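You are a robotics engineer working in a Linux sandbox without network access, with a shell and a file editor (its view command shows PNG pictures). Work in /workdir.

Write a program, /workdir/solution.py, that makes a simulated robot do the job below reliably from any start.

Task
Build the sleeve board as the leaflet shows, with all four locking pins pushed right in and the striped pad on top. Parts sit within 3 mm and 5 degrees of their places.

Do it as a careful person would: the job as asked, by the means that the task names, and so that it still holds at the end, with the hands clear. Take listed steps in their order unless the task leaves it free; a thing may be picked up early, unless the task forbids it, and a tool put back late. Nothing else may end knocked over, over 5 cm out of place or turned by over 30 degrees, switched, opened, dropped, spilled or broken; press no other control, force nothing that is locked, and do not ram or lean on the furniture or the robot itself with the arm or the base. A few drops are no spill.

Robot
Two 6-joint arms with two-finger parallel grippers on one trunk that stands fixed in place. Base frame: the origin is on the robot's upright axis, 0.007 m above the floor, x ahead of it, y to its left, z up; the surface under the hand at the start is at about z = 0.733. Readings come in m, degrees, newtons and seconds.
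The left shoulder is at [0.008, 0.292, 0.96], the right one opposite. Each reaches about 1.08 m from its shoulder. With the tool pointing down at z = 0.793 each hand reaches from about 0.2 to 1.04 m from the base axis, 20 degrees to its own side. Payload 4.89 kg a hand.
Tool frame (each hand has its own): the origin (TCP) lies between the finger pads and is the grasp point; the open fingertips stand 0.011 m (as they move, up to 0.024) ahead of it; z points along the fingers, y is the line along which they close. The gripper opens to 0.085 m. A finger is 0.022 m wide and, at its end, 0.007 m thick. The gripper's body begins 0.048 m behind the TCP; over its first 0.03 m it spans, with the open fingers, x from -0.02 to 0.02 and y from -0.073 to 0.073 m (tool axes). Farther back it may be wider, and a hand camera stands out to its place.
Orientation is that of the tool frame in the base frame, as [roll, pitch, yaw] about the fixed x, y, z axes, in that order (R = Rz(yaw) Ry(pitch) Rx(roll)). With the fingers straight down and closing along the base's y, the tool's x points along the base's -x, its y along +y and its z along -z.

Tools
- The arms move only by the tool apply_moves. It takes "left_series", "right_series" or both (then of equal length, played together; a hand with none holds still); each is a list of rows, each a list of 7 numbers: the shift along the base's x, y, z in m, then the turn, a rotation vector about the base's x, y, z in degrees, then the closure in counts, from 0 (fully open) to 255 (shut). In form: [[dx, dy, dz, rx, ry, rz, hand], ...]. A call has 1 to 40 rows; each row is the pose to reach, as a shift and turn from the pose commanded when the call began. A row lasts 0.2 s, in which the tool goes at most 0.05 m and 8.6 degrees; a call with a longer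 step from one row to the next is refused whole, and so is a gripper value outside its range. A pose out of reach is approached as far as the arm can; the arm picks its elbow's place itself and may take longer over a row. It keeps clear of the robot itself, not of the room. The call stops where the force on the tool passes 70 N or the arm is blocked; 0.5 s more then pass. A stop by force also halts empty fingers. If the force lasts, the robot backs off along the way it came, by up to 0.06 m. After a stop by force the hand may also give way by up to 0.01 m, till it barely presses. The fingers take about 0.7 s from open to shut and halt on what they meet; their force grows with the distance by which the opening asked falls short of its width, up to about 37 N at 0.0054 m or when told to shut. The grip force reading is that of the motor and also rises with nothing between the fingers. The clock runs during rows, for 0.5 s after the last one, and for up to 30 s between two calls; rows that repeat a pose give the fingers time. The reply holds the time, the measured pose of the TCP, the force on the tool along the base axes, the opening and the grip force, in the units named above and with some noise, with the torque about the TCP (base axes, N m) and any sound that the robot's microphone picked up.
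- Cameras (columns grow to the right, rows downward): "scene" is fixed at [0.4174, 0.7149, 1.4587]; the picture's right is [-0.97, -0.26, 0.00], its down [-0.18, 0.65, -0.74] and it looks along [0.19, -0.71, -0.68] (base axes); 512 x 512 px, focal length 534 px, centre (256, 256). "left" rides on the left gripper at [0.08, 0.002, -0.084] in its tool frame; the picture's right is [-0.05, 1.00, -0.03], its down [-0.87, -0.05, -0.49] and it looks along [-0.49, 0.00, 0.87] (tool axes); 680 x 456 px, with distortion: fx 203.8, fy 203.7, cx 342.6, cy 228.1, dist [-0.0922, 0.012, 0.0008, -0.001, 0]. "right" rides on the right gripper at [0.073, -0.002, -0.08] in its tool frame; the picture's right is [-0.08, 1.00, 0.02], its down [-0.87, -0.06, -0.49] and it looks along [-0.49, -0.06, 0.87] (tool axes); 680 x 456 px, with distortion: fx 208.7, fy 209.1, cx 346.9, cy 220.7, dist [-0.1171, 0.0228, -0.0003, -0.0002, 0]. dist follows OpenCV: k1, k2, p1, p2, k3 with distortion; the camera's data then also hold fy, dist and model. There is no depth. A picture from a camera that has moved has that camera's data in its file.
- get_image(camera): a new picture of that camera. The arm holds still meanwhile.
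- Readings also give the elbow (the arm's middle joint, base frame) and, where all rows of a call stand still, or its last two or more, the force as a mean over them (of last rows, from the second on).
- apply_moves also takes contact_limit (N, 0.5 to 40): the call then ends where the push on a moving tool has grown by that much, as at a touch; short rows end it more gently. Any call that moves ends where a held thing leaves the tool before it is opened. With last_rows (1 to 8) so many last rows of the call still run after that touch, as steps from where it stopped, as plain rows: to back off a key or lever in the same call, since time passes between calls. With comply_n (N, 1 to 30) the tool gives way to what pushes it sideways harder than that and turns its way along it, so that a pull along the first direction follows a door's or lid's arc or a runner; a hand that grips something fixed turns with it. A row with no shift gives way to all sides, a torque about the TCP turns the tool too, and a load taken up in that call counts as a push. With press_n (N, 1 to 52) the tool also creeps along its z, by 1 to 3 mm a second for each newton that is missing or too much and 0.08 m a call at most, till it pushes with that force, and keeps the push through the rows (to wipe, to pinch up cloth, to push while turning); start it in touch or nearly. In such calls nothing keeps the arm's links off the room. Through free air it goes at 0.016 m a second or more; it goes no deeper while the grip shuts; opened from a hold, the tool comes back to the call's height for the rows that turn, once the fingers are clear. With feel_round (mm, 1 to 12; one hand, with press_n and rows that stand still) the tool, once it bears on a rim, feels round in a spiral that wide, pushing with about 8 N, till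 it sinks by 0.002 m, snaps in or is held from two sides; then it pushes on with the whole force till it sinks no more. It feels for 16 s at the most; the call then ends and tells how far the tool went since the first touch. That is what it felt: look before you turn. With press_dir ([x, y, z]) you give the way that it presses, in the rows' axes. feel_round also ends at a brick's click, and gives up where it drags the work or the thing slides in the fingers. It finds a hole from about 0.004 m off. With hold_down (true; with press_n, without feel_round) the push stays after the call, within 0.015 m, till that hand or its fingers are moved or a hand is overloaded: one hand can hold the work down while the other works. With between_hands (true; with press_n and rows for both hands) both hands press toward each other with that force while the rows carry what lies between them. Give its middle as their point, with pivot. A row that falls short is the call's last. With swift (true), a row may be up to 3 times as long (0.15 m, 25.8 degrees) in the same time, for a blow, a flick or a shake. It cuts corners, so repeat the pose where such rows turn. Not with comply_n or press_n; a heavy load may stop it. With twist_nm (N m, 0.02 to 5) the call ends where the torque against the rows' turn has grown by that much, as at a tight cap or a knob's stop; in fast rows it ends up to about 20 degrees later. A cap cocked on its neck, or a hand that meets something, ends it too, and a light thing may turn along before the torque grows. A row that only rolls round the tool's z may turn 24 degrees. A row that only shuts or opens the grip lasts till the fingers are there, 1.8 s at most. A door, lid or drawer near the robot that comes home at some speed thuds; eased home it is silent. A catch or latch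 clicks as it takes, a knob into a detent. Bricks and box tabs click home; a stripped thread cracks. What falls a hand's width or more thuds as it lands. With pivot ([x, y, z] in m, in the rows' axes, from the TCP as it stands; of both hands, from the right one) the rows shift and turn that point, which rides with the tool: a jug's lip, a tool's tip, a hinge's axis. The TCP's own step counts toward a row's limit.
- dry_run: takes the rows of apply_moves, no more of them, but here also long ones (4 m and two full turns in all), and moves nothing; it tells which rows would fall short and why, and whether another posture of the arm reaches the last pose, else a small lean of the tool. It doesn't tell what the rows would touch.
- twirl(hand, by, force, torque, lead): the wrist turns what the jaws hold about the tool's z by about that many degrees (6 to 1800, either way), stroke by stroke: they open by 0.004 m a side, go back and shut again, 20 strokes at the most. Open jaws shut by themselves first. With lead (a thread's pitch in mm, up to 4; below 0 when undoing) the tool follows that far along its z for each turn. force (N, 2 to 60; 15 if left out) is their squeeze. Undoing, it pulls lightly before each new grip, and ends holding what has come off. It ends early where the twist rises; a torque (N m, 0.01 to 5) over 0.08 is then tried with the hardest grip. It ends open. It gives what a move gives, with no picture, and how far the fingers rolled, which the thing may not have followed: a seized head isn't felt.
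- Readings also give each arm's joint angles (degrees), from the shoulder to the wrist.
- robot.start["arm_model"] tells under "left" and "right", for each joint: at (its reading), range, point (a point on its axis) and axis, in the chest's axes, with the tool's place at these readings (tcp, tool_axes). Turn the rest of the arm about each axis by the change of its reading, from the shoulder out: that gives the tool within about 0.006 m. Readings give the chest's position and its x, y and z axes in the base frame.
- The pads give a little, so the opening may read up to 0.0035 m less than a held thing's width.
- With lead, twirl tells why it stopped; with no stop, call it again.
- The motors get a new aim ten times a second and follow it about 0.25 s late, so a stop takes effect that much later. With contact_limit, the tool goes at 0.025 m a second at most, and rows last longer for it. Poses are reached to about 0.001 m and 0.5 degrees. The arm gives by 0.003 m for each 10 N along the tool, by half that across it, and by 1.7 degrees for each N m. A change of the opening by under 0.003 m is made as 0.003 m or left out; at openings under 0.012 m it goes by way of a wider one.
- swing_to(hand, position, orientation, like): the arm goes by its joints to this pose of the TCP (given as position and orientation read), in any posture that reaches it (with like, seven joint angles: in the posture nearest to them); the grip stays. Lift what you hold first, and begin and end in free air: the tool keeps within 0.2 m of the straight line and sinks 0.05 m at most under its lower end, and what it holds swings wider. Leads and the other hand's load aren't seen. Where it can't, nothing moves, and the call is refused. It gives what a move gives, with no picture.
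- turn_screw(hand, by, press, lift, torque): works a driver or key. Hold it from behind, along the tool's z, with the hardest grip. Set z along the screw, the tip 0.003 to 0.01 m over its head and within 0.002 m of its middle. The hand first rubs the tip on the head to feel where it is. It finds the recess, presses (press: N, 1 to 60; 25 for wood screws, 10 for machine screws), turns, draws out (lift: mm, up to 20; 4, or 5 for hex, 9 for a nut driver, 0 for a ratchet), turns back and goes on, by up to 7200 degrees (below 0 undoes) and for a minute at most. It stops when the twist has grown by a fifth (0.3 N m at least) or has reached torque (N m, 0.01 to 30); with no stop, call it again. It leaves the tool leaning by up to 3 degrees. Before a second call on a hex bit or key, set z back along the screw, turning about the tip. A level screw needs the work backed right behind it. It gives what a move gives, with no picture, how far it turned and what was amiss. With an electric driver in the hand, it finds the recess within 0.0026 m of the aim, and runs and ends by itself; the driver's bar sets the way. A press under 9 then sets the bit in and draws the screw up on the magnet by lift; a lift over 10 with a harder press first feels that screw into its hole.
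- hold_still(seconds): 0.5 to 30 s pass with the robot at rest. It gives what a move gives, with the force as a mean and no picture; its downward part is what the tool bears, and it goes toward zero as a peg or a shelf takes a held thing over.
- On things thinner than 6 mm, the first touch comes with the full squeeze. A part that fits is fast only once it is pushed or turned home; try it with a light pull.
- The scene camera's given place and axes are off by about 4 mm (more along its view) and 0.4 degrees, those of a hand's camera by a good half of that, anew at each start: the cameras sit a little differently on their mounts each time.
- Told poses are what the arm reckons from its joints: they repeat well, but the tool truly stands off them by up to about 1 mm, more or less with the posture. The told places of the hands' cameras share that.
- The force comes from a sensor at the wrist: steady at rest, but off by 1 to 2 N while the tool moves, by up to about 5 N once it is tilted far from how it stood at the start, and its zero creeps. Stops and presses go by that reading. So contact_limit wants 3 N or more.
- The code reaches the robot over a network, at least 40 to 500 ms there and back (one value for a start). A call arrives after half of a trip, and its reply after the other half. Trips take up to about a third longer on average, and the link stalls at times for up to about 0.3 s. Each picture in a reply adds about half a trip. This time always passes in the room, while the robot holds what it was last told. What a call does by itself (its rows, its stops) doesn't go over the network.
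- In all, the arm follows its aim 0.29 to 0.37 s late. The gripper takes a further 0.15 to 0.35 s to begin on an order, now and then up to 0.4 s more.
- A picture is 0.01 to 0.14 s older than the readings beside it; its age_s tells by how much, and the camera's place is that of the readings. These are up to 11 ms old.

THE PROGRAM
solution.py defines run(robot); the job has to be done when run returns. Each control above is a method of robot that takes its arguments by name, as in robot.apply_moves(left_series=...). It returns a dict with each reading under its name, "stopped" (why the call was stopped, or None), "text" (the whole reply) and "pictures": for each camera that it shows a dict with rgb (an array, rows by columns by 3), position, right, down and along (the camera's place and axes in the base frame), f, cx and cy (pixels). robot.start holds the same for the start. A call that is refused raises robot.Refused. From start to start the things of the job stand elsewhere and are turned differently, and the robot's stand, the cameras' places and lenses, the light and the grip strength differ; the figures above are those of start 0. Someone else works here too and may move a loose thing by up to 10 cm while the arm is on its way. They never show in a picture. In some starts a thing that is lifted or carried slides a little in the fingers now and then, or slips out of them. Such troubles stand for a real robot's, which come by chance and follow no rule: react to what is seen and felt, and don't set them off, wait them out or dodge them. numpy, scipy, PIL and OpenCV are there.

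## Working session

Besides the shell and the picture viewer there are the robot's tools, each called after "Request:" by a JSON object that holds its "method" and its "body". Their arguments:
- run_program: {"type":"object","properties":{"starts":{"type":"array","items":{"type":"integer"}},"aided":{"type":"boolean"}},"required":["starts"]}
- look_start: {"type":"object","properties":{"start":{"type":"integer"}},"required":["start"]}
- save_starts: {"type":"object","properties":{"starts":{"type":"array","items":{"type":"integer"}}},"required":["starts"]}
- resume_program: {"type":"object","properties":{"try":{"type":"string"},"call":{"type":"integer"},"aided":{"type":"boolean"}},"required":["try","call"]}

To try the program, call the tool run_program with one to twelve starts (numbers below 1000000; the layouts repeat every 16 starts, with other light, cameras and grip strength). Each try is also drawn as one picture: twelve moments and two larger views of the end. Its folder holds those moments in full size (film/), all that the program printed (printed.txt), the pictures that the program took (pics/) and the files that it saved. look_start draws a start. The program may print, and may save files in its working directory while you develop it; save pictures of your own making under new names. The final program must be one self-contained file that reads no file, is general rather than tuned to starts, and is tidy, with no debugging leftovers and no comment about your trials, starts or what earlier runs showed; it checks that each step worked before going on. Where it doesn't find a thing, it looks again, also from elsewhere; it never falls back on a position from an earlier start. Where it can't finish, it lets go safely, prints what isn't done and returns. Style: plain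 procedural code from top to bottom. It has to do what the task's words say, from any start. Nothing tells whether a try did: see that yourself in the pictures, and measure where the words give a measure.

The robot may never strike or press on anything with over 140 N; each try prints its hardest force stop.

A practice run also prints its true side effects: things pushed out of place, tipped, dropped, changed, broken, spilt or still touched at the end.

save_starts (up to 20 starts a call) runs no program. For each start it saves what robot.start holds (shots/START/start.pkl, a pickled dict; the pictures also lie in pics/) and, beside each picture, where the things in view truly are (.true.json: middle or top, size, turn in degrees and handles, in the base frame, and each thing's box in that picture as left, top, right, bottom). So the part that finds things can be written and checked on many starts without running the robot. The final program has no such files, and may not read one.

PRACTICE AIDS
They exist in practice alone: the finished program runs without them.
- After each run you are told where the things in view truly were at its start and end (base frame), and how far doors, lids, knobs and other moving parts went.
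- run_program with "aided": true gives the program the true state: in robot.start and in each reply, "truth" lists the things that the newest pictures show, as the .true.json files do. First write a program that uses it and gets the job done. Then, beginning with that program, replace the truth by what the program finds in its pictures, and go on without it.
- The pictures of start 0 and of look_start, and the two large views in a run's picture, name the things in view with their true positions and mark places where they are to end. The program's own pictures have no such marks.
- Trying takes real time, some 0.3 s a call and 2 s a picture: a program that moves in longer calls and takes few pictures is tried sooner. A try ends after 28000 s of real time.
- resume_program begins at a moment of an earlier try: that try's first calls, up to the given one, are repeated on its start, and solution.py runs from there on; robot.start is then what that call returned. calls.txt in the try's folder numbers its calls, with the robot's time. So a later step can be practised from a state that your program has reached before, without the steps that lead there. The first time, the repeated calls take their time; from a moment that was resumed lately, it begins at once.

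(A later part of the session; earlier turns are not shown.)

```bash
cd /workdir && cat src/60_moves.py src/70_survey.py
```

```text
# ---------------------------------------------------------------- moving

@functools.cache
def hand_points(millimetres):
    """Points all over the hand, its camera and its cable box, at this opening."""
    pieces = hand_pieces(millimetres / 1000) + HAND_EXTRAS
    blend = box(*[np.linspace(0, 1, 4)] * 3)
    weights = np.prod(abs(blend[:, None] - box((0, 1), (0, 1), (0, 1))), axis=2)
    return np.vstack([weights @ piece for piece in pieces])


def link_points(links):
    return (links[:, :1] + np.linspace(0, 1, 6)[:, None] * (links[:, 1:] - links[:, :1])).reshape(-1, 3)


def arm_points(job, hand, T, width):
    """Balls, as middles and radii, that make up an arm with its tool at T."""
    reached = posture(job, hand, T)
    points = place(T, hand_points(round(width * 1000))[::3])
    if not reached:
        return points, np.zeros(len(points))
    return np.vstack([points, link_points(reached[1])]), np.r_[np.zeros(len(points)), LINK_RADII]


def room_around(job, points, ignore, radii=0.0):
    """The least distance of the points from the table's clutter and from the things."""
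    clutter = on_map(job, "clutter", points)
    room = np.where(clutter > 0, 0.6 * (points[:, 2] - job["table"] - clutter) - radii, 1).min()
    low, high = points.min(0), points.max(0)
    for name, thing in job["things"].items():
        middle = thing["T"][:3, 3]
        near = np.linalg.norm(middle - middle.clip(low, high)) < SHAPES[thing["kind"]]["radius"] + 0.1
        if near and name not in ignore:
            room = min(room, (distance_to(job, thing, points) - radii).min())
    return room


def room_between_arms(job, hand, T, width, other_T, other_width):
    a, a_radii = arm_points(job, hand, T, width)
    b, b_radii = arm_points(job, other_hand(hand), other_T, other_width)
    return (cdist(a, b) - a_radii[:, None] - b_radii).min()


def room_for_hand(job, hand, T, width, ignore=()):
    """How much room hand and arm have at this pose; -1 if it is out of reach."""
    reached = posture(job, hand, T)
    if not reached:
        return -1
    points, links = place(T, hand_points(round(width * 1000))), link_points(reached[1])
    return min(points[:, 2].min() - job["table"], (links[:, 2] - LINK_RADII).min() - job["table"] - 0.01,
               room_around(job, points, ignore), room_around(job, links, ignore, LINK_RADII + 0.005))


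def room_for_thing(job, name, T, ignore=()):
    points = place(T, SHAPES[job["things"][name]["kind"]]["points"][::2] * job["scale"])
    return room_around(job, points, (name, *ignore))


def leg(start, goal, whole_turns=0, pace=1.0):
    """Poses from start to goal, two to a row, with a gentle start and end."""
    quaternion = Rotation.from_matrix(goal[:3, :3] @ start[:3, :3].T).as_quat(canonical=True)
    yaw = 2 * np.degrees(np.arctan2(quaternion[2], quaternion[3])) + 360 * whole_turns
    tip = rotvec(turn(Z, -yaw) @ goal[:3, :3] @ start[:3, :3].T)
    way = goal[:3, 3] - start[:3, 3]
    rows = max(np.linalg.norm(way) / 0.046, np.hypot(yaw, np.linalg.norm(tip)) / 7.8) / pace
    count = 2 * int(np.ceil(rows + 1))
    speeds = np.minimum(np.minimum(np.arange(count), np.arange(count)[::-1]) + 1, 3)
    return [frame(start[:3, 3] + t * way, turn(Z, t * yaw) @ turn(tip, t) @ start[:3, :3])
            for t in np.cumsum(speeds) / speeds.sum()]


def followable(job, hand, poses):
    postures = [posture(job, hand, T) for T in poses]
    return all(postures) and abs(np.diff([joints for joints, _ in postures], axis=0)).max() < 40


def route(job, hand, start, goal, widths, load=None, alone=False):
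    """The lowest clear way from start to goal, for the hand and its load (name, pose in the hand)."""
    ignore = load[:1] if load else ()
    other = other_hand(hand)

    def room(T, width):
        free = room_for_hand(job, hand, T, width, ignore)
        if load:
            held = dict(job["things"][load[0]], T=T @ load[1])
            free = min(free, room_for_thing(job, load[0], held["T"]),
                       corners_of(job, held)[:, 2].min() - job["table"])
        if not alone:
            free = min(free, room_between_arms(job, hand, T, width, tool_pose(job, other), opening(job, other)))
        return free

    def raised(T, height, drawn_in):
        inward = unit((job["shoulder"][hand] - T[:3, 3]) * (1, 1, 0))
        return shifted(T, Z * max(height - T[2, 3], 0) + drawn_in * inward)

    ends = [(T[:3, 3], room(T, width) - 0.002) for T, width in ((start, widths[0]), (goal, max(widths)))]

    def clear(poses, i):
        margin = min([0.015] + [free + 0.1 * np.linalg.norm(poses[i][:3, 3] - p) for p, free in ends])
        return room(poses[i], widths[0] if i < 0.6 * len(poses) else max(widths)) > margin

    heights = [0, *(max(start[2, 3], goal[2, 3]) + np.array([0, 0.04, 0.09, 0.15, 0.22]))]
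    for drawn_in, height, turns in itertools.product((0, 0.05, 0.12, 0.2), heights, (0, 1, -1)):
        up, over = raised(start, height, drawn_in), raised(goal, height, drawn_in)
        poses = []
        for a, b, whole in ((start, up, 0), (up, over, turns), (over, goal, 0)):
            if a is up or not np.allclose(a, b):
                poses += leg(a, b, whole, 0.7 if load else 1.0)
        if followable(job, hand, poses) and all(clear(poses, i) for k in (0, 2, 4, 1, 3) for i in range(k, len(poses), 5)):
            return poses
    return None


def closure(width):
    return float(np.clip(255 * (1 - width / FULL_OPENING), 0, 255))


def play(job, hand, poses, width=None, **options):
    """Sends the poses as rows, the last third with the fingers at width; tells why it stopped, if so."""
    closures = np.full(len(poses), float(job["closure"][hand]))
    if width is not None:
        closures[2 * len(poses) // 3:] = closure(width)
    for first in range(0, len(poses), 40):
        aim, batch = job["aim"][hand], poses[first:first + 40]
        rows = [[*(T[:3, 3] - aim[:3, 3]), *rotvec(T[:3, :3] @ aim[:3, :3].T), fingers]
                for T, fingers in zip(batch, closures[first:])]
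        job["reading"] = job["robot"].apply_moves(**{hand + "_series": np.array(rows).tolist()}, **options)
        job["closure"][hand] = rows[-1][6]
        stopped, now = job["reading"]["stopped"], tool_pose(job, hand)
        astray = apart(batch[-1], now)[0] > 0.002 and np.linalg.norm(tool_force(job, hand)) < 5
        job["aim"][hand] = now if stopped or astray or "press_n" in options else batch[-1]
        if hand in job["load"]:
            name, in_hand = job["load"][hand]
            job["things"][name]["T"] = now @ in_hand
            if opening(job, hand) < 0.003 or "left the tool" in (stopped or ""):
                del job["load"][hand]
                job["lost"][name] = job["things"].pop(name)["T"][:3, 3]
                raise Setback(f"{name} slipped out of the fingers")
        if stopped:
            break
    return stopped


def set_opening(job, hand, width):
    play(job, hand, [job["aim"][hand]], width)


def go_straight(job, hand, goal, pace=0.5, **options):
    return play(job, hand, leg(job["aim"][hand], goal, pace=pace)[1::2] + [goal], **options)


def go(job, hand, goal, width=None):
    """Moves to the goal by a clear way and sets the fingers to width as it arrives; tells if it got there."""
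    start = job["aim"][hand]
    widths = opening(job, hand), opening(job, hand) if width is None else width
    poses = route(job, hand, start, goal, widths, job["load"].get(hand))
    if not poses or play(job, hand, poses[1::2] + [goal], width):
        return False
    job["aim"][hand] = between(job["aim"][hand], tool_pose(job, hand), 0.5)
    return apart(tool_pose(job, hand), goal)[0] < 0.005


def park(job, hand):
    home = frame((0.34, side_of(hand) * 0.42, job["table"] + 0.30), pointing())
    return apart(tool_pose(job, hand), home)[0] < 0.03 or go(job, hand, home)


def go_past(job, hand, goal, width=None):
    """Like go, but sends the other arm home if that is in the way."""
    other = other_hand(hand)
    if room_between_arms(job, hand, goal, FULL_OPENING, tool_pose(job, other), opening(job, other)) < 0.05:
        park(job, other)
    if not (go(job, hand, goal, width) or (park(job, other) and go(job, hand, goal, width))):
        raise Setback(f"the {hand} hand found no way")


def push(job, hand, way, limit):
    """Moves slowly along the way till the push has grown by the limit; tells whether it has."""
    shares = np.linspace(0, 1, 2 + int(np.linalg.norm(way) / 0.002))[1:]
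    return bool(play(job, hand, [shifted(job["aim"][hand], share * way) for share in shares], contact_limit=limit))


def press(job, hand, direction, force, rows, **options):
    play(job, hand, [job["aim"][hand]] * rows, press_n=force, press_dir=unit(direction).tolist(), **options)


def ease_off(job, hand):
    """Backs off till the tool hardly presses."""
    for _ in range(4):
        force = tool_force(job, hand)
        if np.linalg.norm(force) > 6:
            go_straight(job, hand, shifted(job["aim"][hand], force * (0.00015, 0.00015, 0.0004)))
            job["aim"][hand] = tool_pose(job, hand)


def straight_down(job, hand):
    """The direction in which to press so that the arm, as it gives, pushes straight down."""
    return -Z - 0.11 * unit((tool_pose(job, hand)[:3, 3] - job["shoulder"][hand]) * (1, 1, 0))


# ---------------------------------------------------------------- looking round

CAMERA_PLACE, CAMERA_AIM = np.array([0.078, 0, -0.083]), unit([-0.3, 0, 0.954])


def viewpoint(target, distance, yaw, lean):
    """The tool pose whose camera has the target in the clear part of its picture."""
    R = pointing(yaw, lean)
    return frame(target - R @ (CAMERA_PLACE + distance * CAMERA_AIM), R)


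def in_sight(job, hand, eye, target, ignore):
    """Whether neither the other arm nor a thing stands between this hand's camera and the target."""
    line = target + np.arange(0.02, np.linalg.norm(eye - target), 0.008)[:, None] * unit(eye - target)
    other = other_hand(hand)
    points, radii = arm_points(job, other, tool_pose(job, other), opening(job, other))
    return room_around(job, line, ignore) > 0 and (cdist(line, points) - radii).min() > 0.01


def viewpoints(job, hand, target, distance, sides=(), ignore=()):
    """Poses that show the target, best from one of these sides and near where the hand is."""
    options = []
    for yaw, lean, farther in itertools.product(range(0, 360, 20), (-10, 10, 30, 45), (0, 0.06, 0.14)):
        T = viewpoint(target, distance + farther, yaw, lean)
        shift, angle = apart(tool_pose(job, hand), T)
        askew = min((angle_between(place(T, CAMERA_PLACE) - target, side) for side in sides), default=0)
        options.append((askew + 150 * farther + 20 * shift + 0.1 * angle, T))
    other = other_hand(hand)
    for _, T in sorted(options, key=lambda option: option[0]):
        if (posture(job, hand, T) and in_sight(job, hand, place(T, CAMERA_PLACE), target, ignore)
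                and room_between_arms(job, hand, T, FULL_OPENING, tool_pose(job, other), opening(job, other)) > 0.04):
            yield T


def look_from(job, hand, poses, count=99):
    """Views from the first so many of these poses that the hand can get to."""
    views = []
    for T in itertools.islice((T for T in poses if room_for_hand(job, hand, T, FULL_OPENING) > 0.02), 10):
        if go(job, hand, T, FULL_OPENING):
            views.append(take_view(job, hand))
            if len(views) == count:
                break
    return views


def table_front(job):
    return AREA[0, 0] + MAP_CELL * np.argmax(job["bare"].mean(1) > 0.25)


def sweep(job, hand, variant=0):
    """Views of this hand's half of the table from above; each variant looks from other places."""
    if other_hand(hand) not in job["load"]:
        park(job, other_hand(hand))
    side, poses = side_of(hand), []
    for ahead, aside, yaw in ((0.12, 0.10, -10), (0.34, 0.13, -35), (0.36, 0.42, 20), (0.14, 0.40, -50)):
        x = table_front(job) + ahead + 0.05 * np.sin(2.0 * variant)
        y = side * (aside + 0.06 * np.sin(4.0 * variant))
        spot = (np.clip(x, 0.33, 0.85), y, job["table"] + 0.30)
        leaning = [frame(spot, pointing(side * yaw + 50 * np.sin(variant), lean)) for lean in (0, 10, 20)]
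        poses += [T for T in leaning if posture(job, hand, T)][:1]
    return look_from(job, hand, poses)


def calibration_views(job, hand):
    """Views of the base board's nearer half from well different sides."""
    park(job, other_hand(hand))
    ends = place(job["things"]["base"]["T"], [(-0.09, 0, BASE_TOP), (0.09, 0, BASE_TOP)])
    target = max(ends, key=lambda end: side_of(hand) * end[1])
    views = []
    for yaw, leans in ((0, (35, 25)), (80, (-35, -25, -10)), (20, (-10, 0, 10)), (-80, (35, 25, 10))):
        poses = [viewpoint(target, distance, side_of(hand) * yaw, lean)
                 for lean in leans for distance in (0.24, 0.30, 0.36)]
        views += look_from(job, hand, [T for T in poses if T[2, 3] > job["table"] + 0.17], 1)
    return views


def survey(job):
    """Finds the table and all parts, and calibrates the hands' cameras on them."""
    views = [make_view(job, hand, job["reading"]["pictures"][hand]) for hand in HANDS]
    map_table(job, views)
    job["clutter"] *= 0
    for variant in range(3):
        views += sweep(job, "right", variant) + sweep(job, "left", variant)
        if find_base(job, views):
            break
    else:
        return False
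    for name in ("holder", "arm", "rest", "post"):
        find(job, views, name)
    views += calibration_views(job, "left") + calibration_views(job, "right")
    for spans in ((10, 8, 6, 4), (3, 2, 2)):
        trusted = [name for name in job["things"] if name == "base" or likeness(job, views, name) > 0.65]
        fit(job, views, [resting(job, [name]) for name in trusted], spans, calibrate=True)
        fit(job, views, [resting(job, [name]) for name in job["things"]], (4, 3))
    job["calibrated"] = set(HANDS)
    for view in views:
        mask_fingers(job, view)
    for name in ("holder", "arm", "rest", "pad", "knee", "post", *PINS, *DOWELS):
        if name not in job["things"] or likeness(job, views, name) < 0.7:
            find(job, views, name)
    job["bare"] = False
    map_table(job, views)
    return True


def free_hands_of(job):
    return [hand for hand in HANDS if hand not in job["load"]]


def views_round(job, spot):
    """Views of a spot on the table from three sides."""
    spot = np.r_[spot[:2], job["table"] + 0.02]
    hand = min(free_hands_of(job), key=lambda hand: np.linalg.norm(job["shoulder"][hand] - spot))
    if other_hand(hand) not in job["load"]:
        park(job, other_hand(hand))
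    views = []
    for yaw in (70, 180, 290):
        poses = viewpoints(job, hand, spot, 0.27, [turn(Z, yaw) @ (X + 1.5 * Z)], list(job["things"]))
        views += look_from(job, hand, (T for T in poses if T[2, 3] > job["table"] + 0.17), 1)
    return views


def more_views(job, spot):
    """Ever wider sets of views: round the spot, if there is one, then all over the table."""
    views = []
    if spot is not None:
        views += views_round(job, spot)
        yield views
    for variant in range(3):
        yield views + [view for hand in free_hands_of(job) for view in sweep(job, hand, variant)]


def look_for(job, name):
    """Finds a part anew."""
    for views in more_views(job, job["lost"].get(name)):
        if find(job, views, name) or find(job, views, name, on_things=True):
            _check(job, name)  # DEV
            return map_table(job, views)
    raise Setback(f"{name} is nowhere to be seen")


def look_for_work(job):
    """Finds the base board anew, with all that is built on it."""
    built = {name: job["things"][name] for name in job["built"]}
    for views in more_views(job, built["base"]["T"][:3, 3]):
        for name in built:
            del job["things"][name]
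        found = find(job, views, "base") and job["things"]["base"]["T"]
        job["things"].update(built)
        for yaw in (0, 180) if found is not False else ():
            move_things(job, built, found @ frame(R=turn(Z, yaw)) @ inverse(built["base"]["T"]))
            if refit(job, views, resting(job, work(job))) and likeness(job, views, *built) > 0.7:
                return
    raise Setback("the base board is nowhere to be seen")
```

```bash
cd /workdir && cat src/80_handle.py src/85_mount.py src/90_run.py
```

```text
# ---------------------------------------------------------------- gripping

TIGHT = (*DOWELS, "pad")
BOARD_PINCHES = [((x, 0, BOARD / 2), closing, width) for x in (-0.008, -0.04, 0.025, -0.07, 0.055)
                 for closing, width in ((Y, 2 * arm_half_width(x)), (Z, BOARD))]
# Where the fingers can pinch each kind of part: the point, the closing direction and the width.
PINCHES = dict(
    post=[((0, 0, z), closing, width) for z in (0.01, 0.03) for closing, width in ((Y, 0.032), (X, 0.056))],
    knee=[((0.008, 0, 0.03), Y, 0.032), ((-0.01, 0, 0), Y, 0.032), ((0.05, 0, 0.03), Y, 0.032),
          ((0, 0, 0.053), X, 0.040), ((0, 0, 0.057), X, 0.040), ((0.004, 0, 0), X, 0.064)],
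    arm=BOARD_PINCHES, pad=BOARD_PINCHES,
    pin=[((0, 0, 0.009), Y, 0.016), ((0, 0, 0.04), Y, 0.006)],
    dowel=[((0, 0, 0.004), Y, 0.012), ((0, 0, 0), Z, 0.026)])


def grip_at(point, inward, closing, beyond, width):
    """The tool pose, pointing inward, whose fingertips reach so far beyond a point."""
    z, y = unit(inward), unit(closing)
    return frame(np.asarray(point) + z * (beyond - fingertip(width)), np.c_[np.cross(y, z), y, z])


def grips(job, name):
    """Ways to hold a part for putting it in: (cost, tool pose in the part's frame, width)."""
    kind, s = job["things"][name]["kind"], job["scale"]
    found = []
    for lean, flip in itertools.product(range(-50, 51, 5), (1, -1)):
        inward, corner = turn(Y, lean) @ -Z, 0.011 * abs(np.sin(np.radians(lean)))
        cost = abs(lean)
        if kind in ("post", "knee"):
            width = 0.032 * s
            T = grip_at((0.008 * (kind == "knee"), 0, SHOULDER * s - 0.012), inward, flip * Y, 0.016, width)
        elif kind in ("arm", "pad"):
            width = 2 * arm_half_width(-0.008) * s
            T = grip_at((-0.008, 0, 0.010 * s), inward, flip * Y, (0.010 * s - 0.003 - corner) / -inward[2], width)
            cost += 8 * (T[0, 0] > 0)
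        elif kind == "dowel":
            width = 0.012 * s
            T = grip_at((0, 0, 0.0075 * s), inward, flip * Y, (0.0075 * s - 0.0015 - corner) / -inward[2], width)
        else:
            width, cost = 0.016 * s, abs(lean - 15)
            T = grip_at((0, 0, 0.007), turn(Y, -lean) @ X, flip * Y, 0.006, width)
            if T[2, 0] > 0:
                continue
        found.append((cost, T, width))
    return found


def seat(job, name):
    """A part's place in the base board's frame, and the way along which it goes in."""
    kind, s = name.split()[0], job["scale"]
    if kind == "pin":
        x, upper = SLOTS[PINS.index(name) % 2], name in PINS[2:]
        side = arm_half_width(x) if upper else BASE_HALF_WIDTH
        level = ARM_LEVEL + BOARD / 2 if upper else BASE_TOP - BOARD / 2
        spot, R = (x, -side - PIN_HEAD, level), turn(Z, 90) @ turn(Y, 90)
        return frame(s * np.array(spot), R), Y * s * (PIN_LENGTH - PIN_HEAD)
    if kind == "dowel":
        spot, depth = (DOWEL_HOLES[DOWELS.index(name)], 0, ARM_LEVEL + BOARD), DOWEL_HALF
    elif kind in ("post", "knee"):
        spot, depth = (SLOTS[kind == "knee"], 0, BASE_TOP + SHOULDER), BOARD
    else:
        spot, depth = (0, 0, ARM_LEVEL + BOARD * (kind == "pad")), DOWEL_HALF if kind == "pad" else BOARD
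    return frame(s * np.array(spot)), -Z * s * depth


def goal_of(job, name):
    base = job["things"]["base"]["T"]
    T, way = seat(job, name)
    return base @ T, base[:3, :3] @ way


def spins(name):
    """Turns that leave a part the same, those about its own z first."""
    kind = name.split()[0]
    about_z = range(0, 360, {"post": 180, "dowel": 30, "pin": 30}.get(kind, 360))
    over = (0, 180) if kind in ("post", "knee", "dowel") else (0,)
    return [frame(R=turn(Z, angle) @ turn(X, flip)) for flip in over for angle in about_z]


def backed_off(T, distance):
    return T @ frame((0, 0, -distance))


def strain(job, hand, T):
    """How awkward a pose is for the arm, in the units of a grip's cost."""
    joints = posture(job, hand, T)[0]
    return (0.3 * max(35 - joints[2], 0) + 0.02 * abs(joints[5]) + 0.3 * max(abs(joints[5]) - 150, 0)
            + 0.3 * angle_between(T[:3, 2], -Z))


def open_width(width):
    return min(width + 0.022, FULL_OPENING)


def view_width(width):
    return min(width + 0.04, FULL_OPENING)


def can_take(job, hand, name, T, width):
    return (T[2, 2] < -0.3 and room_for_hand(job, hand, T, width, [name]) > 0.001
            and room_for_hand(job, hand, T, open_width(width), [name]) > 0.001
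            and room_for_hand(job, hand, backed_off(T, 0.02), open_width(width), [name]) > 0.001
            and room_for_hand(job, hand, backed_off(T, 0.045), view_width(width), [name]) > 0.004
            and bool(posture(job, hand, shifted(T, 0.035 * Z))))


def plan_mount(job, name):
    """The easiest hand and grip that take the part from where it lies to its place."""
    lying, (goal, way) = job["things"][name]["T"], goal_of(job, name)
    options = []
    for (cost, grip, width), hand in itertools.product(sorted(grips(job, name), key=lambda g: g[0]), HANDS):
        if options and cost > min(option[0] for option in options) + 5:
            break
        takes = [T for T in (lying @ spin @ grip for spin in spins(name)) if can_take(job, hand, name, T, width)]
        for put in [goal @ spin @ grip for spin in spins(name)] if takes else ():
            hover = shifted(put, -way - 0.02 * unit(way))
            if put[2, 2] < -0.3 and all(room_for_hand(job, hand, T, width + 0.008, [name]) > 0.0008
                                        for T in (put, hover, between(put, hover, 0.5), backed_off(put, 0.045))):
                options += [(cost + strain(job, hand, T) + strain(job, hand, hover), hover,
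                             dict(hand=hand, grip=inverse(lying) @ T, width=width,
                                  spin=inverse(goal) @ put @ inverse(T) @ lying)) for T in takes]
    for _, hover, plan in sorted(options, key=lambda option: option[0])[:12]:
        if can_carry(job, name, plan, hover):
            return plan
    return None


def can_carry(job, name, plan, goal):
    start = job["things"][name]["T"] @ plan["grip"]
    start = start if plan["hand"] in job["load"] else shifted(start, 0.03 * Z)
    return route(job, plan["hand"], start, goal, [plan["width"]] * 2, (name, inverse(plan["grip"])), alone=True)


def pinches(job, name):
    """All ways in which a hand can pick the part up as it lies: (cost, hand, grip, width)."""
    thing, found = job["things"][name], []
    weight_at = np.mean([piece.mean(0) for piece in SHAPES[thing["kind"]]["pieces"]], 0)
    for (point, closing, width), angle in itertools.product(PINCHES[thing["kind"]], range(0, 360, 15)):
        inward = turn(closing, angle) @ np.roll(closing, 1)
        for spin, flip, hand in itertools.product(spins(name), (1, -1), HANDS):
            for beyond in (0.012, 0.007, 0.003, 0) if (thing["T"] @ spin)[2, :3] @ inward < -0.45 else ():
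                gap = width * job["scale"]
                grip = spin @ grip_at(np.multiply(point, job["scale"]), inward, flip * closing, beyond, gap)
                fingers = place(thing["T"] @ grip, hand_points(round(1000 * gap) + 4))
                if distance_to(job, thing, fingers).min() > 0.0008 and can_take(job, hand, name, thing["T"] @ grip, gap):
                    found.append((300 * np.linalg.norm(point - weight_at) - 1000 * beyond, hand, grip, gap))
                    break
    return found


def free_spots(job, name):
    """Spots of bare table with a cost that is low far from other things, the edge and the pins' way."""
    cells = grid(MAP_CELL, job["table"] + 0.012)
    free = job["bare"] & (job["clutter"] == 0)
    for other, thing in job["things"].items():
        if other != name:
            free &= distance_to(job, thing, cells) > 0.005
    x, y, _ = place(inverse(job["things"]["base"]["T"]), cells).transpose(2, 0, 1)
    free &= (abs(x + 0.1) > 0.12) | (abs(y + 0.09) > 0.12)
    return cells, MAP_CELL * ndimage.distance_transform_edt(free)


def moves_to_table(job, name, holds, lies):
    """Plans that lay the part on a free spot in one of these lies, the easiest first."""
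    thing = job["things"][name]
    cells, room = free_spots(job, name)
    corners = SHAPES[thing["kind"]]["corners"] * job["scale"]
    options = []
    for lie, spin, yaw in itertools.product(lies, spins(name), range(0, 360, 15)):
        R = turn(Z, yaw) @ lie @ spin[:3, :3]
        low, high = (corners @ R.T).min(0), (corners @ R.T).max(0)
        lying = frame(np.r_[-(low + high)[:2] / 2, job["table"] - low[2]], R)
        options += [(cost + 0.01 * (angle_between((lying @ grip)[:3, 2], -Z) ** 2
                                    + angle_between((thing["T"] @ grip)[:3, 2], -Z) ** 2)
                     + 0.05 * apart(lying, thing["T"])[1], lying, hand, grip, width)
                    for cost, hand, grip, width in holds if (lying @ grip)[2, 2] < -0.45]
    options = sorted(options, key=lambda option: option[0])[:300]
    spots = [(30 * np.linalg.norm(spot - middle_of(job, name)) - 200 * min(free, 0.11), spot * (1, 1, 0))
             for spot, free in zip(cells[::6, ::6].reshape(-1, 3), room[::6, ::6].ravel()) if free > 0.04]
    costs = np.add.outer([option[0] for option in options], [spot[0] for spot in spots])
    for i, j in zip(*np.unravel_index(np.argsort(costs, None)[:8000], costs.shape)):
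        (_, lying, hand, grip, width), spot = options[i], shifted(options[i][1], spots[j][1])
        margins = pixel_values(room, (place(spot, corners)[:, 1::-1] - AREA[0, ::-1]) / MAP_CELL)
        plan = dict(hand=hand, grip=grip, width=width, spin=np.eye(4), spot=spot)
        if (margins.min() > 0.015 and can_take(job, hand, name, spot @ grip, width)
                and room_for_thing(job, name, spot) > 0.015 and can_carry(job, name, plan, shifted(spot @ grip, 0.02 * Z))):
            yield plan


def plan_move(job, name):
    """A plan that lays the part so that it can be put in from there; failing that, a step toward it."""
    thing, holds = job["things"][name], pinches(job, name)
    lying, lies = thing["T"], LIES[thing["kind"]]
    for plan in itertools.islice(moves_to_table(job, name, holds, lies[:1]), 40):
        thing["T"] = plan["spot"]
        fine = plan_mount(job, name)
        thing["T"] = lying
        if fine:
            return plan
    return next(moves_to_table(job, name, holds, lies), None)


# ---------------------------------------------------------------- putting parts in

def take(job, name, plan):
    """Looks at the part once more, grips it and lifts it."""
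    hand, grip, width = plan["hand"], plan["grip"], plan["width"]
    thing = job["things"][name]
    go_past(job, hand, backed_off(thing["T"] @ grip, 0.045), view_width(width))
    flat = frame(middle_of(job, name), turn(Z, heading(thing["T"][:, 0])))
    sliding = freedom([name], flat, (0.0002 if name == "pad" else 0.005, 0.005, 0), (0, 0, 4))
    if not refit(job, [take_view(job, hand)], sliding):
        job["lost"][name] = job["things"].pop(name)["T"][:3, 3]
        raise Setback(f"{name} isn't where it was")
    go_straight(job, hand, backed_off(thing["T"] @ grip, 0.03), width=open_width(width))
    if not go_straight(job, hand, thing["T"] @ grip, contact_limit=8):
        set_opening(job, hand, 0)
    say('   width', width, opening(job, hand), tool_force(job, hand))  # DEV
    if abs(opening(job, hand) - width + 0.0005) > 0.004:
        job["lost"][name] = job["things"].pop(name)["T"][:3, 3]
        let_go(job, hand)
        raise Setback(f"the fingers missed {name}")
    job["load"][hand] = (name, inverse(grip))
    go_straight(job, hand, shifted(job["aim"][hand], 0.03 * Z))


def put_pose(job, name, plan):
    """The tool pose that has the held part where the plan puts it, and the way along which it goes in."""
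    goal, way = (plan["spot"], -0.001 * Z) if "spot" in plan else goal_of(job, name)
    return goal @ plan["spin"] @ inverse(job["load"][plan["hand"]][1]), way


def line_up(job, name, plan):
    """Brings the part before its place, and measures both with the cameras of both hands."""
    hand, other = plan["hand"], other_hand(plan["hand"])
    for _ in range(3):
        put, way = put_pose(job, name, plan)
        go_past(job, hand, shifted(put, -way - 0.02 * unit(way)))
        tool = tool_pose(job, hand)
        sides = tool[:3, 1], -tool[:3, 1]
        target = middle_of(job, name) + 0.02 * unit(way)
        views = look_from(job, other, viewpoints(job, other, target, 0.2, sides, [name]), 1)
        views.append(take_view(job, hand))
        in_pads = freedom([name], tool @ frame((0, 0, 0.012)), (0.004, 0.0003, 0.004), (0.4, 6, 0.4))
        expected = job["things"][name]["T"]
        if not refit(job, views, in_pads):
            raise Setback(f"{name} doesn't lie in the fingers as it should")
        if name in PINS and apart(expected, job["things"][name]["T"])[1] < 3:
            job["things"][name]["T"] = between(expected, job["things"][name]["T"], 0.5)
        job["load"][hand] = (name, inverse(tool) @ job["things"][name]["T"])
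        if "spot" not in plan and not refit(job, views, resting(job, work(job), 0.004, 2)):
            look_for_work(job)
        before, (put, way) = put, put_pose(job, name, plan)
        _check(job, name, 'base')  # DEV
        if room_for_hand(job, hand, shifted(put, -0.5 * way * (name in TIGHT)), opening(job, hand), [name]) < -0.002:
            raise Setback(f"{name} has slid too far in the fingers")
        if apart(before, put)[0] < 0.008 and apart(before, put)[1] < 4:
            break
    if go_straight(job, hand, shifted(put, -way - 0.004 * unit(way)), contact_limit=8):
        raise Setback(f"{name} met something before its place")


def bear_on(job, hand, spots, force, other_poses=()):
    """Presses shut fingertips down on the handiest of these spots of the work: (cost, x, height)."""
    options = []
    for (cost, x, z), yaw, lean in itertools.product(spots, range(0, 360, 15), range(-45, 46, 15)):
        R = pointing(yaw, lean)
        spot = place(job["things"]["base"]["T"], np.array([x, 0, z]) * job["scale"])
        T = frame(spot - R @ (0.011 * np.sign(lean), 0, fingertip(0)), R)
        if posture(job, hand, T):
            options.append((cost + strain(job, hand, T) + 0.05 * apart(T, tool_pose(job, hand))[1], T))
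    poses = (T for _, T in sorted(options, key=lambda option: option[0])
             if all(room_between_arms(job, hand, T, 0, pose, 0.03) > 0.025 for pose in other_poses)
             and room_for_hand(job, hand, shifted(T, 0.025 * Z), 0) > 0.01)
    for T in itertools.islice(poses, 8):
        if go(job, hand, shifted(T, 0.03 * Z), 0):
            go_straight(job, hand, shifted(T, 0.003 * Z), contact_limit=5)
            press(job, hand, straight_down(job, hand), force, 6 if other_poses else 12, hold_down=bool(other_poses))
            say('   bear', tool_force(job, hand), diff(T, tool_pose(job, hand)))  # DEV
            if tool_force(job, hand)[2] > 0.4 * force:
                return tool_pose(job, hand)[2, 3] - T[2, 3]
            break
    raise Setback(f"the {hand} hand couldn't bear on the work")


def lift_off(job, hand):
    ease_off(job, hand)
    go_straight(job, hand, shifted(job["aim"][hand], 0.03 * Z))


def push_home(job, name, plan):
    """Pushes the part in, feeling round for the hole where it meets a rim; tells if it is in."""
    hand = plan["hand"]
    put, way = put_pose(job, name, plan)
    inward, depth = unit(way), np.linalg.norm(way)

    def left():
        R = job['things']['base']['T'][:3, :3]  # DEV
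        if job.get('_n') != len(REC.log): say('   at', (tool_pose(job, hand) - put)[:3, 3] @ R * 1000, 'F', tool_force(job, hand) @ R, list(REC.log[-1][1])[1:], (job['reading']['stopped'] or '').split('): ')[-1][:40])  # DEV
        job['_n'] = len(REC.log)  # DEV
        return (put - tool_pose(job, hand))[:3, 3] @ inward

    push(job, hand, (left() + 0.009) * inward, 9)
    if name in TIGHT:
        press(job, hand, straight_down(job, hand), 28, 8)
        ease_off(job, hand)
    for reach in (3, 6):
        if left() > depth - (0.006 if name in PINS else 0.003):
            press(job, hand, inward, 28 if name in TIGHT else 10, 2, feel_round=reach)
            ease_off(job, hand)
    if name in TIGHT or left() > depth - 0.003:
        return left() < depth - 0.003
    for limit in (11, 15, 22):
        if left() > 0.003:
            push(job, hand, (left() + 0.012) * inward, limit)
    return left() < 0.005


def let_go(job, hand):
    job["load"].pop(hand, None)
    width = min(opening(job, hand) + 0.014, FULL_OPENING)
    set_opening(job, hand, width)
    go_straight(job, hand, backed_off(job["aim"][hand], 0.045), width=max(width, 0.045))


def set_down(job, name, plan):
    """Lowers the held part on to the table and lets go of it."""
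    if not push(job, plan["hand"], -0.035 * Z, 4):
        raise Setback(f"{name} didn't reach the table")
    job["things"][name]["T"] = plan["spot"]
    let_go(job, plan["hand"])


def put_in(job, name, plan):
    """Puts the held part into its place and lets go of it."""
    hand, other = plan["hand"], other_hand(plan["hand"])
    for _ in range(3):
        line_up(job, name, plan)
        put, way = put_pose(job, name, plan)
        if name in PINS:
            hold_work(job, other, name, [tool_pose(job, hand), put])
        went_in = push_home(job, name, plan)
        if went_in:
            job["things"][name]["T"] = goal_of(job, name)[0]
            job["built"].append(name)
            let_go(job, hand)
        else:
            out = ((put - tool_pose(job, hand))[:3, 3] - way) @ unit(way) - 0.015
            push(job, hand, out * unit(way), 35)
        if name in PINS:
            lift_off(job, other)
        if went_in:
            return
    raise Setback(f"{name} didn't go in")


def hold_work(job, hand, pin, other_poses):
    """Holds the work down near this pin's post, clear of the other hand's poses."""
    top = ARM_LEVEL + BOARD
    spots = [(SLOTS[0], top), (SLOTS[1], top), (-0.01, top if "arm" in job["built"] else ARM_LEVEL)]
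    bear_on(job, hand, [(150 * abs(x - SLOTS[PINS.index(pin) % 2]), x, z + BOARD * ("pad" in job["built"]))
                        for x, z in spots], 45, other_poses)


def standing_out(job, views, name):
    """How far a part that was put in stands out of its place; None if the views don't show it there."""
    thing = job["things"][name]
    if not refit(job, views, resting(job, work(job), 0.003, 1)):
        return None
    goal, way = goal_of(job, name)
    poses = [shifted(goal, -out * unit(way)) for out in np.arange(0, np.linalg.norm(way), 0.001)]
    scores = edge_scores(job, views, thing["kind"], poses, 1.5)
    results = []
    for thing["T"] in (goal, poses[scores.argmax()]):
        fit(job, views, [freedom([name], frame(R=swing(Z + 0.001 * X, way)), (0, 0, 0.003), 0),
                         resting(job, [other for other in work(job) if other != name], 0.002, 1)], (4, 3, 2))
        results.append((likeness(job, views, name) - 0.1 * len(results), (goal - thing["T"])[:3, 3] @ unit(way)))
    thing["T"] = goal_of(job, name)[0]
    quality, out = max(results)
    say('   out', name, np.array(results) * (100, 1000)); _check(job, name)  # DEV
    return out if quality > 0.5 else None


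def press_home(job, hand, name):
    """Presses a dowel or the pad right down with the fingertips; tells how far it still stands out."""
    top = ARM_LEVEL + BOARD + (BOARD if name == "pad" else DOWEL_HALF)
    for _ in range(3):
        heights = []
        for x in DOWEL_HOLES if name == "pad" else [DOWEL_HOLES[DOWELS.index(name)]]:
            park(job, other_hand(hand))
            heights.append(bear_on(job, hand, [(0, x, top)], 50))
            lift_off(job, hand)
        if max(heights) < 0.0012:
            break
    return max(heights)


def free_hands(job):
    """After a setback: stops pressing, and lays down what a hand still holds."""
    for hand in HANDS:
        if np.linalg.norm(tool_force(job, hand)) > 12:
            lift_off(job, hand)
    for hand, (name, in_hand) in list(job["load"].items()):
        held = [(0, hand, inverse(in_hand), opening(job, hand))]
        plan = next(moves_to_table(job, name, held, LIES[job["things"][name]["kind"]]), None)
        if plan:
            go_past(job, hand, shifted(put_pose(job, name, plan)[0], 0.06 * Z))
        push(job, hand, -0.3 * Z, 4)
        let_go(job, hand)
        job["lost"][name] = job["things"].pop(name)["T"][:3, 3]


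def mount(job, name):
    """One try at a part: puts it in, or else lays it so that the next try can. Tells if it is in."""
    free_hands(job)
    if name not in job["things"]:
        look_for(job, name)
    plan = plan_mount(job, name) or plan_move(job, name)
    if not plan:
        raise Setback(f"no hand can take {name}")
    say('  plan', plan['hand'], plan['grip'][:3, 2], 'spot' in plan and plan['spot'][:3, 3] * 1000); _check(job, name)  # DEV
    take(job, name, plan)
    if "spot" in plan:
        line_up(job, name, plan)
        set_down(job, name, plan)
        return False
    put_in(job, name, plan)
    if name in TIGHT:
        press_home(job, plan["hand"], name)
    standing_out(job, [take_view(job, hand) for hand in HANDS], name)
    return True


# ---------------------------------------------------------------- the job

def build(job):
    for name in ORDER:
        for _ in range(6):
            try:
                if name in job["built"] or mount(job, name):
                    break
            except Setback as setback:
                print(setback)
                say('SETBACK', setback)  # DEV
        else:
            break
    for hand in HANDS:
        park(job, hand)


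def run(robot):
    start = robot.start
    job = dict(robot=robot, reading=start, things={}, built=["base"], load={}, table=0.74, scale=1.0,
               lost={}, bare=False, calibrated=set(), mount={hand: np.zeros(6) for hand in HANDS},
               table_tint={hand: [] for hand in HANDS}, closure={hand: 0 for hand in HANDS},
               shoulder={hand: np.add(start["arm_model"][hand]["point"][0], start["chest position"])
                         for hand in HANDS})
    job["aim"] = {hand: tool_pose(job, hand) for hand in HANDS}
    survey(job)
    say(job['table'], job['scale'], {h: m * 1000 for h, m in job['mount'].items()}, 'missing', set(ORDER) - set(job['things']))  # DEV
    build(job)
```

```bash
cd /workdir && cat dev/harness.py dev/make.py dev/ed.py dev/at.py dev/t6.py dev/show.py dev/traces.py dev/tr dev/load.py dev/truth.py; sed -n 1,60p dev/t1.py
```

```text
# ---- dev harness (not part of the final program)
import pickle as _pickle, time as _time, zlib as _zlib, base64 as _b64
np.set_printoptions(precision=1, suppress=True, linewidth=200)
class _Rec:
    def __init__(s, robot):
        s._r = robot; s.start = robot.start; s.Refused = robot.Refused; s.log = [('start', {}, s._strip(robot.start))]; s.truth = robot.start.get('truth')
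    def _strip(s, r):
        r = dict(r); r['pictures'] = {k: {a: b for a, b in v.items() if a != 'rgb'} for k, v in r.get('pictures', {}).items()}; return r
    def __getattr__(s, name):
        def call(**kw):
            try:
                r = getattr(s._r, name)(**kw)
            except s._r.Refused as e:
                s.log.append((name, kw, {'refused': str(e)})); print('REFUSED', name, e); raise
            s.log.append((name, kw, s._strip(r))); s.truth = r.get('truth', s.truth)
            return r
        return call
_SNAPS = {}; _LINES = []
def say(*a):
    _LINES.append('%d ' % (_FIRST + len(REC.log) - 1) + ' '.join('%.4g' % x if isinstance(x, float) else str(x) for x in a))
def diff(A, B):
    D = inverse(A) @ B
    return '%s %s' % (D[:3, 3] * 1000, rotvec(D[:3, :3]))
def _snap(job, tag):
    _SNAPS[_FIRST + len(REC.log) - 1] = (tag, _zlib.compress(_pickle.dumps({k: v for k, v in job.items() if k not in ('robot', 'reading')})))
def _trace(fname, snap=False):
    inner = globals().get(fname)
    if not inner: return
    def outer(job, *a, **k):
        short = [x for x in a if isinstance(x, (str, int))]
        if snap: _snap(job, (fname, *short)); say('>>', fname, *short)
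        r = inner(job, *a, **k)
        say('  ', fname, *short, '->', r if isinstance(r, (bool, np.bool_, str, float, type(None))) else type(r).__name__)
        return r
    globals()[fname] = outer
exec(_TRACES)
_run = run
def run(robot):
    global REC
    REC = rec = _Rec(robot); t0 = _time.time(); c0 = _time.process_time()
    try:
        if _STATE:
            job = _pickle.loads(_zlib.decompress(_b64.b64decode(_STATE))); job.update(robot=rec, reading=rec.start)
            globals().get('resume', build)(job)
        else:
            _run(rec)
    finally:
        _pickle.dump(rec.log, open('rec.pkl', 'wb')); _pickle.dump(dict(first=_FIRST, snaps=_SNAPS), open('snaps.pkl', 'wb'))
        open('trace.txt', 'w').write('\n'.join(_LINES) + '\n')
        print('real %.0f s, cpu %.0f s' % (_time.time() - t0, _time.process_time() - c0))
_KIND = {'base': 'base board', 'arm': 'arm board', 'pad': 'striped pad', 'post': 'straight post', 'knee': 'knee post', 'pin': 'locking pin', 'dowel': 'dowel', 'holder': 'post holder', 'rest': 'pin rest'}
def _check(job, *names):
    out = []
    for n in names:
        th = job['things'][n]; c = SHAPES[th['kind']]['corners']; mid = (c.min(0) + c.max(0)) / 2 - Z * .0015 * (n == 'base'); m = place(th['T'], mid * job['scale'])
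        ts = [t for t in REC.truth or () if t['name'] == _KIND[th['kind']]]
        if ts:
            t = min(ts, key=lambda t: np.linalg.norm(m - t['centre'])); e = (m - t['centre']) * 1000
            if abs(e).max() > 1.6: out += [n, e, t['yaw'], t['tilt']]
    if out: say('   ERR', *out)
"""make.py [final] | [extra.py ...] [run call]  -> solution.py"""
import sys,glob,pickle,base64
a=sys.argv[1:]
src=''.join(open(f).read() for f in sorted(glob.glob('/workdir/src/*.py')))
if a==['final']: open('/workdir/solution.py','w').write(''.join(l for l in src.splitlines(True) if not l.rstrip().endswith('# DEV')).rstrip()+'\n'); sys.exit()
while a and a[0].endswith('.py'): src+=open('/workdir/dev/'+a.pop(0)).read()
first,state=0,''
if a:
    d=sorted(glob.glob('/workdir/runs/'+a[0]+'*'))[-1]; first=int(a[1]); tag,blob=pickle.load(open(d+'/snaps.pkl','rb'))['snaps'][first]; state=base64.b64encode(blob).decode(); print(d,tag)
src+=f'\n_FIRST={first}\n_STATE={state!r}\n_TRACES={open("/workdir/dev/traces.py").read()!r}\n'+open('/workdir/dev/harness.py').read()
compile(src,'s','exec'); open('/workdir/solution.py','w').write(src)
def sub(p,*pairs):
    import glob
    p=glob.glob('/workdir/src/'+p+'*')[0]; s=open(p).read()
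    for a,b in zip(pairs[::2],pairs[1::2]):
        assert s.count(a)==1,(p,a,s.count(a)); s=s.replace(a,b)
    open(p,'w').write(s)
def put(text,after=None):
    """replace (or insert after another) the top-level functions in text"""
    import glob,re
    for f in re.split(r'\n\n\n(?=def |@)',text.strip()):
        name=re.search(r'^def (\w+)',f,re.M)[1]
        for target,keep in ((name,False),(after,True)):
            hit=[(p,m) for p in sorted(glob.glob('/workdir/src/*.py')) for m in [re.search(r'^(@.*\n)?def %s\(.*\n(?:(?:[ ].*)?\n)*'%target,open(p).read(),re.M)] if m]
            if hit: break
        else: raise Exception('no place for '+name)
        p,m=hit[0]; s=open(p).read(); open(p,'w').write(s[:m.end() if keep else m.start()]+f+'\n\n\n'+s[m.end():]); after=name
def drop(*names):
    import glob,re
    for p in glob.glob('/workdir/src/*.py'):
        s=open(p).read()
        for n in names: s=re.sub(r'^(@.*\n)?def %s\(.*\n(?:(?:[ ].*)?\n)*'%n,'',s,flags=re.M)
        open(p,'w').write(s)
from t1 import *
import t1, zlib
t1.say=say=lambda *a: print(*a)
t1._snap=lambda *a: None
def diff(A,B):
    D=inverse(A)@B; return '%s %s'%(D[:3,3]*1000,rotvec(D[:3,:3]))
t1.diff=diff
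_c={}
def rundir(r): return sorted(glob.glob('/workdir/runs/'+r+('' if 'start' in r else '*')))[-1]
def getlog(r):
    d=rundir(r)
    if d not in _c: _c.clear(); _c[d]=(load(d),pickle.load(open(d+'/snaps.pkl','rb')))
    return _c[d]
def snap(r,call):
    L,S=getlog(r); k=max(c for c in S['snaps'] if c<=call); job=pickle.loads(zlib.decompress(S['snaps'][k][1]))
    job['reading']=[x[2] for x in L[:k-S['first']+1] if 'left_position' in x[2]][-1]; return job
def view_at(r,job,call):
    L,S=getlog(r); i=call-S['first']; job['reading']=[x[2] for x in L[:i+1] if 'left_position' in x[2]][-1]
    for h,(n,ih) in job['load'].items(): job['things'][n]['T']=tool_pose(job,h)@ih
    (c,p),=L[i][2]['pictures'].items(); v=make_view(job,c,p); v['truth']=L[i][2].get('truth'); return v
def piccalls(r,a=0,b=9999):
    L,S=getlog(r); return [i+S['first'] for i,x in enumerate(L) if x[0]=='get_image' and a<=i+S['first']<=b]
def zoom(job,v,point,half=40,k=6,names=None,plain=False):
    px=project(job,v,np.array(point))[0]; u0,v0=np.rint(px).astype(int)-half
    M=np.float32([[k,0,-k*u0+(k-1)/2],[0,k,-k*v0+(k-1)/2]]); im=cv2.warpAffine(v['lens']['rgb'][...,::-1].copy(),M,(2*half*k,)*2,flags=cv2.INTER_CUBIC)
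    im=np.clip(255*(im/255.)**.75,0,255).astype(np.uint8)
    for n in () if plain else names or job['things']:
        p,a=visible_edges(job,v,n)
        if len(p):
            px,nr=edge_normals(job,v,p,a); o,c=edge_offsets(v,px,nr,3)
            for q,b,cc in zip(px,o,c): cv2.circle(im,tuple(np.rint(M@np.r_[q,1]).astype(int)),1 if k>2 else 0,(0,255,0) if abs(b)<1 and cc>7 else (255,0,255),-1)
    return im[::-1,::-1].copy()
from at import *
import time
t1.say=lambda *a:None
for s in sys.argv[1:]:
    job,views,tr=setup(f'runs/006_start{s}'); job.update(bare=False,load={},built=['base'],lost={})
    b=[t for t in tr if t['name']=='base board'][0]; job['scale']=s0=b['size'][0]/.38; job['table']=b['foot_top_z'][0]
    job['things']={(k[:-1]+' '+str(int(k[-1])+1) if k[-1].isdigit() else k):v for k,v in truth_things(tr,s0).items()}
    for n in PINS:
        if n in job['things']: T=job['things'][n]['T']; job['things'][n]['T']=frame(T[:3,3],turn(Z,heading(T[:,2]))@turn(Y,90))
    map_table(job,views); out=[]
    for n in ORDER:
        if n not in job['things']: out.append(n+':?'); continue
        t0=time.time(); p=plan_mount(job,n); tag=''
        if not p:
            q=plan_move(job,n); tag='NONE'
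            if q: tag='move %s %s %d %d>'%(q['hand'][0],q['spot'][:2,3],angle_between((job['things'][n]['T']@q['grip'])[:3,2],-Z),angle_between((q['spot']@q['grip'])[:3,2],-Z)); job['things'][n]['T']=q['spot']; p=plan_mount(job,n)
        out.append(f"{n}:{tag}{p and p['hand'][0]+'%d'%angle_between((job['things'][n]['T']@p['grip'])[:3,2],-Z)}/{time.time()-t0:.0f}s")
        job['things'][n]['T']=goal_of(job,n)[0]; job['built'].append(n)
    print(s,*out)
"""show.py run call [n] [name] [half] [k]: overlay of the last n pictures up to call"""
from at import *
r,c=sys.argv[1],int(sys.argv[2]); n=int(sys.argv[3]) if len(sys.argv)>3 else 2
job=snap(r,c); ims=[]
for i in piccalls(r,0,c)[-n:]:
    v=view_at(r,job,i)
    ims.append(zoom(job,v,middle_of(job,sys.argv[4]),*map(int,sys.argv[5:7])) if len(sys.argv)>4 else overlay(job,v,k=1)); cv2.putText(ims[-1],f"{i} {v['hand']}",(5,15),0,.5,(0,255,255),1)
mont(ims,min(len(ims),2 if len(sys.argv)<5 else 3),'/workdir/v/a.png')
for _f in ('mount',): _trace(_f, True)
#!/bin/bash
cat $(ls -d /workdir/runs/$1* | tail -1)/trace.txt | sed 's/np.float64//g;s/array//g;s/the force on the tool changed by as much/CONTACT/;s/  */ /g' | cut -c1-170
import pickle, glob, cv2, numpy as np, os
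def load(d):
    log=pickle.load(open(d+'/rec.pkl','rb'))
    files={c:sorted(glob.glob(f'{d}/pics/*_{c}.png'),key=lambda f:int(os.path.basename(f).split('_')[0])) for c in('left','right','scene')}
    for name,kw,r in log:
        for c,p in r.get('pictures',{}).items():
            p['file']=files[c].pop(0); p['rgb']=cv2.imread(p['file'])[...,::-1].copy()
    return log
def source():
    return ''.join(open(f).read() for f in sorted(glob.glob('/workdir/src/*.py')))
import json
def truth(i):
    seen={}
    for c in ['left','right','scene']:
        for t in json.load(open(f'/workdir/shots/{i}/pics/000_{c}.true.json'))['things']:
            seen[(t['name'],tuple(t['centre']))]=t
    return [t for k,t in sorted(seen.items())]
import sys; sys.path.insert(0,'/workdir/dev')
from load import *; from mont import mont
exec(source())
np.set_printoptions(precision=2,suppress=True,linewidth=200)
KIND={'base board':'base','arm board':'arm','striped pad':'pad','straight post':'post','knee post':'knee','locking pin':'pin','dowel':'dowel','post holder':'holder','pin rest':'rest'}
def truth_things(tr,s):
    out={}
    for t in tr:
        k=KIND.get(t['name'])
        if not k: continue
        T=frame(t['centre'],turn(Z,t['yaw']))
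        if k in('base','arm','pad','holder','rest'): T[2,3]-=t['size'][2]/2
        if k=='knee': T=T@frame(R=turn(X,90) if t['tilt']>60 else turn(Y,t['tilt']))@frame([-.036*s,0,0])
        if k=='pin': T=T@frame(R=turn(X,-90))@frame([0,0,-.04*s])
        n=k if k not in('pin','dowel') else k+str(sum(a.startswith(k) for a in out))
        out[n]=dict(kind=k,T=T)
    return out
def setup(d):
    L=load(d); job=dict(mount={h:np.zeros(6) for h in HANDS},calibrated=set(),things={},table=.74,scale=1.,table_tint={h:[] for h in HANDS}); views=[]; tr={}
    job['shoulder']={h:np.array(L[0][2]['arm_model'][h]['point'][0])+L[0][2]['chest position'] for h in HANDS}
    for n,k,r in L:
        if 'left_position' in r: job['reading']=r
        for t in r.get('truth',[]):
            if not any(a==t['name'] and np.linalg.norm(np.array(b)-t['centre'])<.01 for a,b in tr): tr[(t['name'],tuple(t['centre']))]=t
        for c,p in r.get('pictures',{}).items():
            if c!='scene': views.append(make_view(job,c,p))
    return job,views,list(tr.values())
def overlay(job,v,names=None,k=2):
    im=cv2.resize(v['lens']['rgb'][...,::-1],None,fx=k,fy=k,interpolation=cv2.INTER_CUBIC)
    cs,_=cv2.findContours(cv2.resize(v['free'],None,fx=k,fy=k),cv2.RETR_LIST,cv2.CHAIN_APPROX_NONE); cv2.drawContours(im,cs,-1,(255,128,0),1)
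    for n in names or job['things']:
        p,a=visible_edges(job,v,n)
        if len(p):
            px,nr=edge_normals(job,v,p,a); o,c=edge_offsets(v,px,nr,3)
            for q,b,cc in zip(px,o,c): im[int((q[1]+.5)*k),int((q[0]+.5)*k)]=(0,255,0) if abs(b)<1 and cc>7 else (255,0,255)
    return im[::-1,::-1].copy()
if __name__=='__main__':
  for s in (0,2,3,4,5,7,8,9):
    job,views,tr=setup(f'runs/006_start{s}')
    b=[t for t in tr if t['name']=='base board'][0]; job['scale']=s0=b['size'][0]/.38; job['table']=z0=b['foot_top_z'][0]
    job['things']=truth_things(tr,s0)
    fit(job,views,[resting(job,[n],1e-5,.01) for n in job['things']],(6,4,3,2,2),True)
    print(s,'ds',round(job['scale']/s0-1,4),'dz',round((job['table']-z0)*1000,1),job['mount']['left'][:3]*1000,job['mount']['right'][:3]*1000,*[f'{n}:{edge_support(job,views,n):.2f}' for n in job['things'] if n[-1] not in '123'])
    for h in HANDS:
        out=[]
        for n in ('base','arm','post','dowel0','pin0','holder','rest','pad','table'):
            vals=[]
            for v in views:
                if v['hand']!=h: continue
                th=job['things'].get('base' if n=='table' else n)
                if th is None: continue
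                T=inverse(camera_pose(job,v))@th['T']; m=outline_mask(v,[place(T,p*s0) for p in SHAPES[th['kind']]['pieces'][:1]])
                m=cv2.dilate(m,np.ones((21,21)))-m if n=='table' else cv2.erode(m,np.ones((3,3)))
                m=(m>0)&(v['free']>0); g=(v['redness']<-.15)&(v['blueness']<0)&(v['free']>0)
                vals.append(np.c_[v['redness'][m],v['blueness'][m],v['brightness'][m]-np.median(v['brightness'][g])])
            if vals: out.append(n[:4]+'%d,%d,%d'%tuple(np.nan_to_num(np.median(np.vstack(vals),0))*100))
        print('   ',*out)
  job['calibrated']=set(HANDS)
  for v in views: mask_fingers(job,v)
  mont([overlay(job,views[i])[:600] for i in (5,10)],1,'v/a.png')
```

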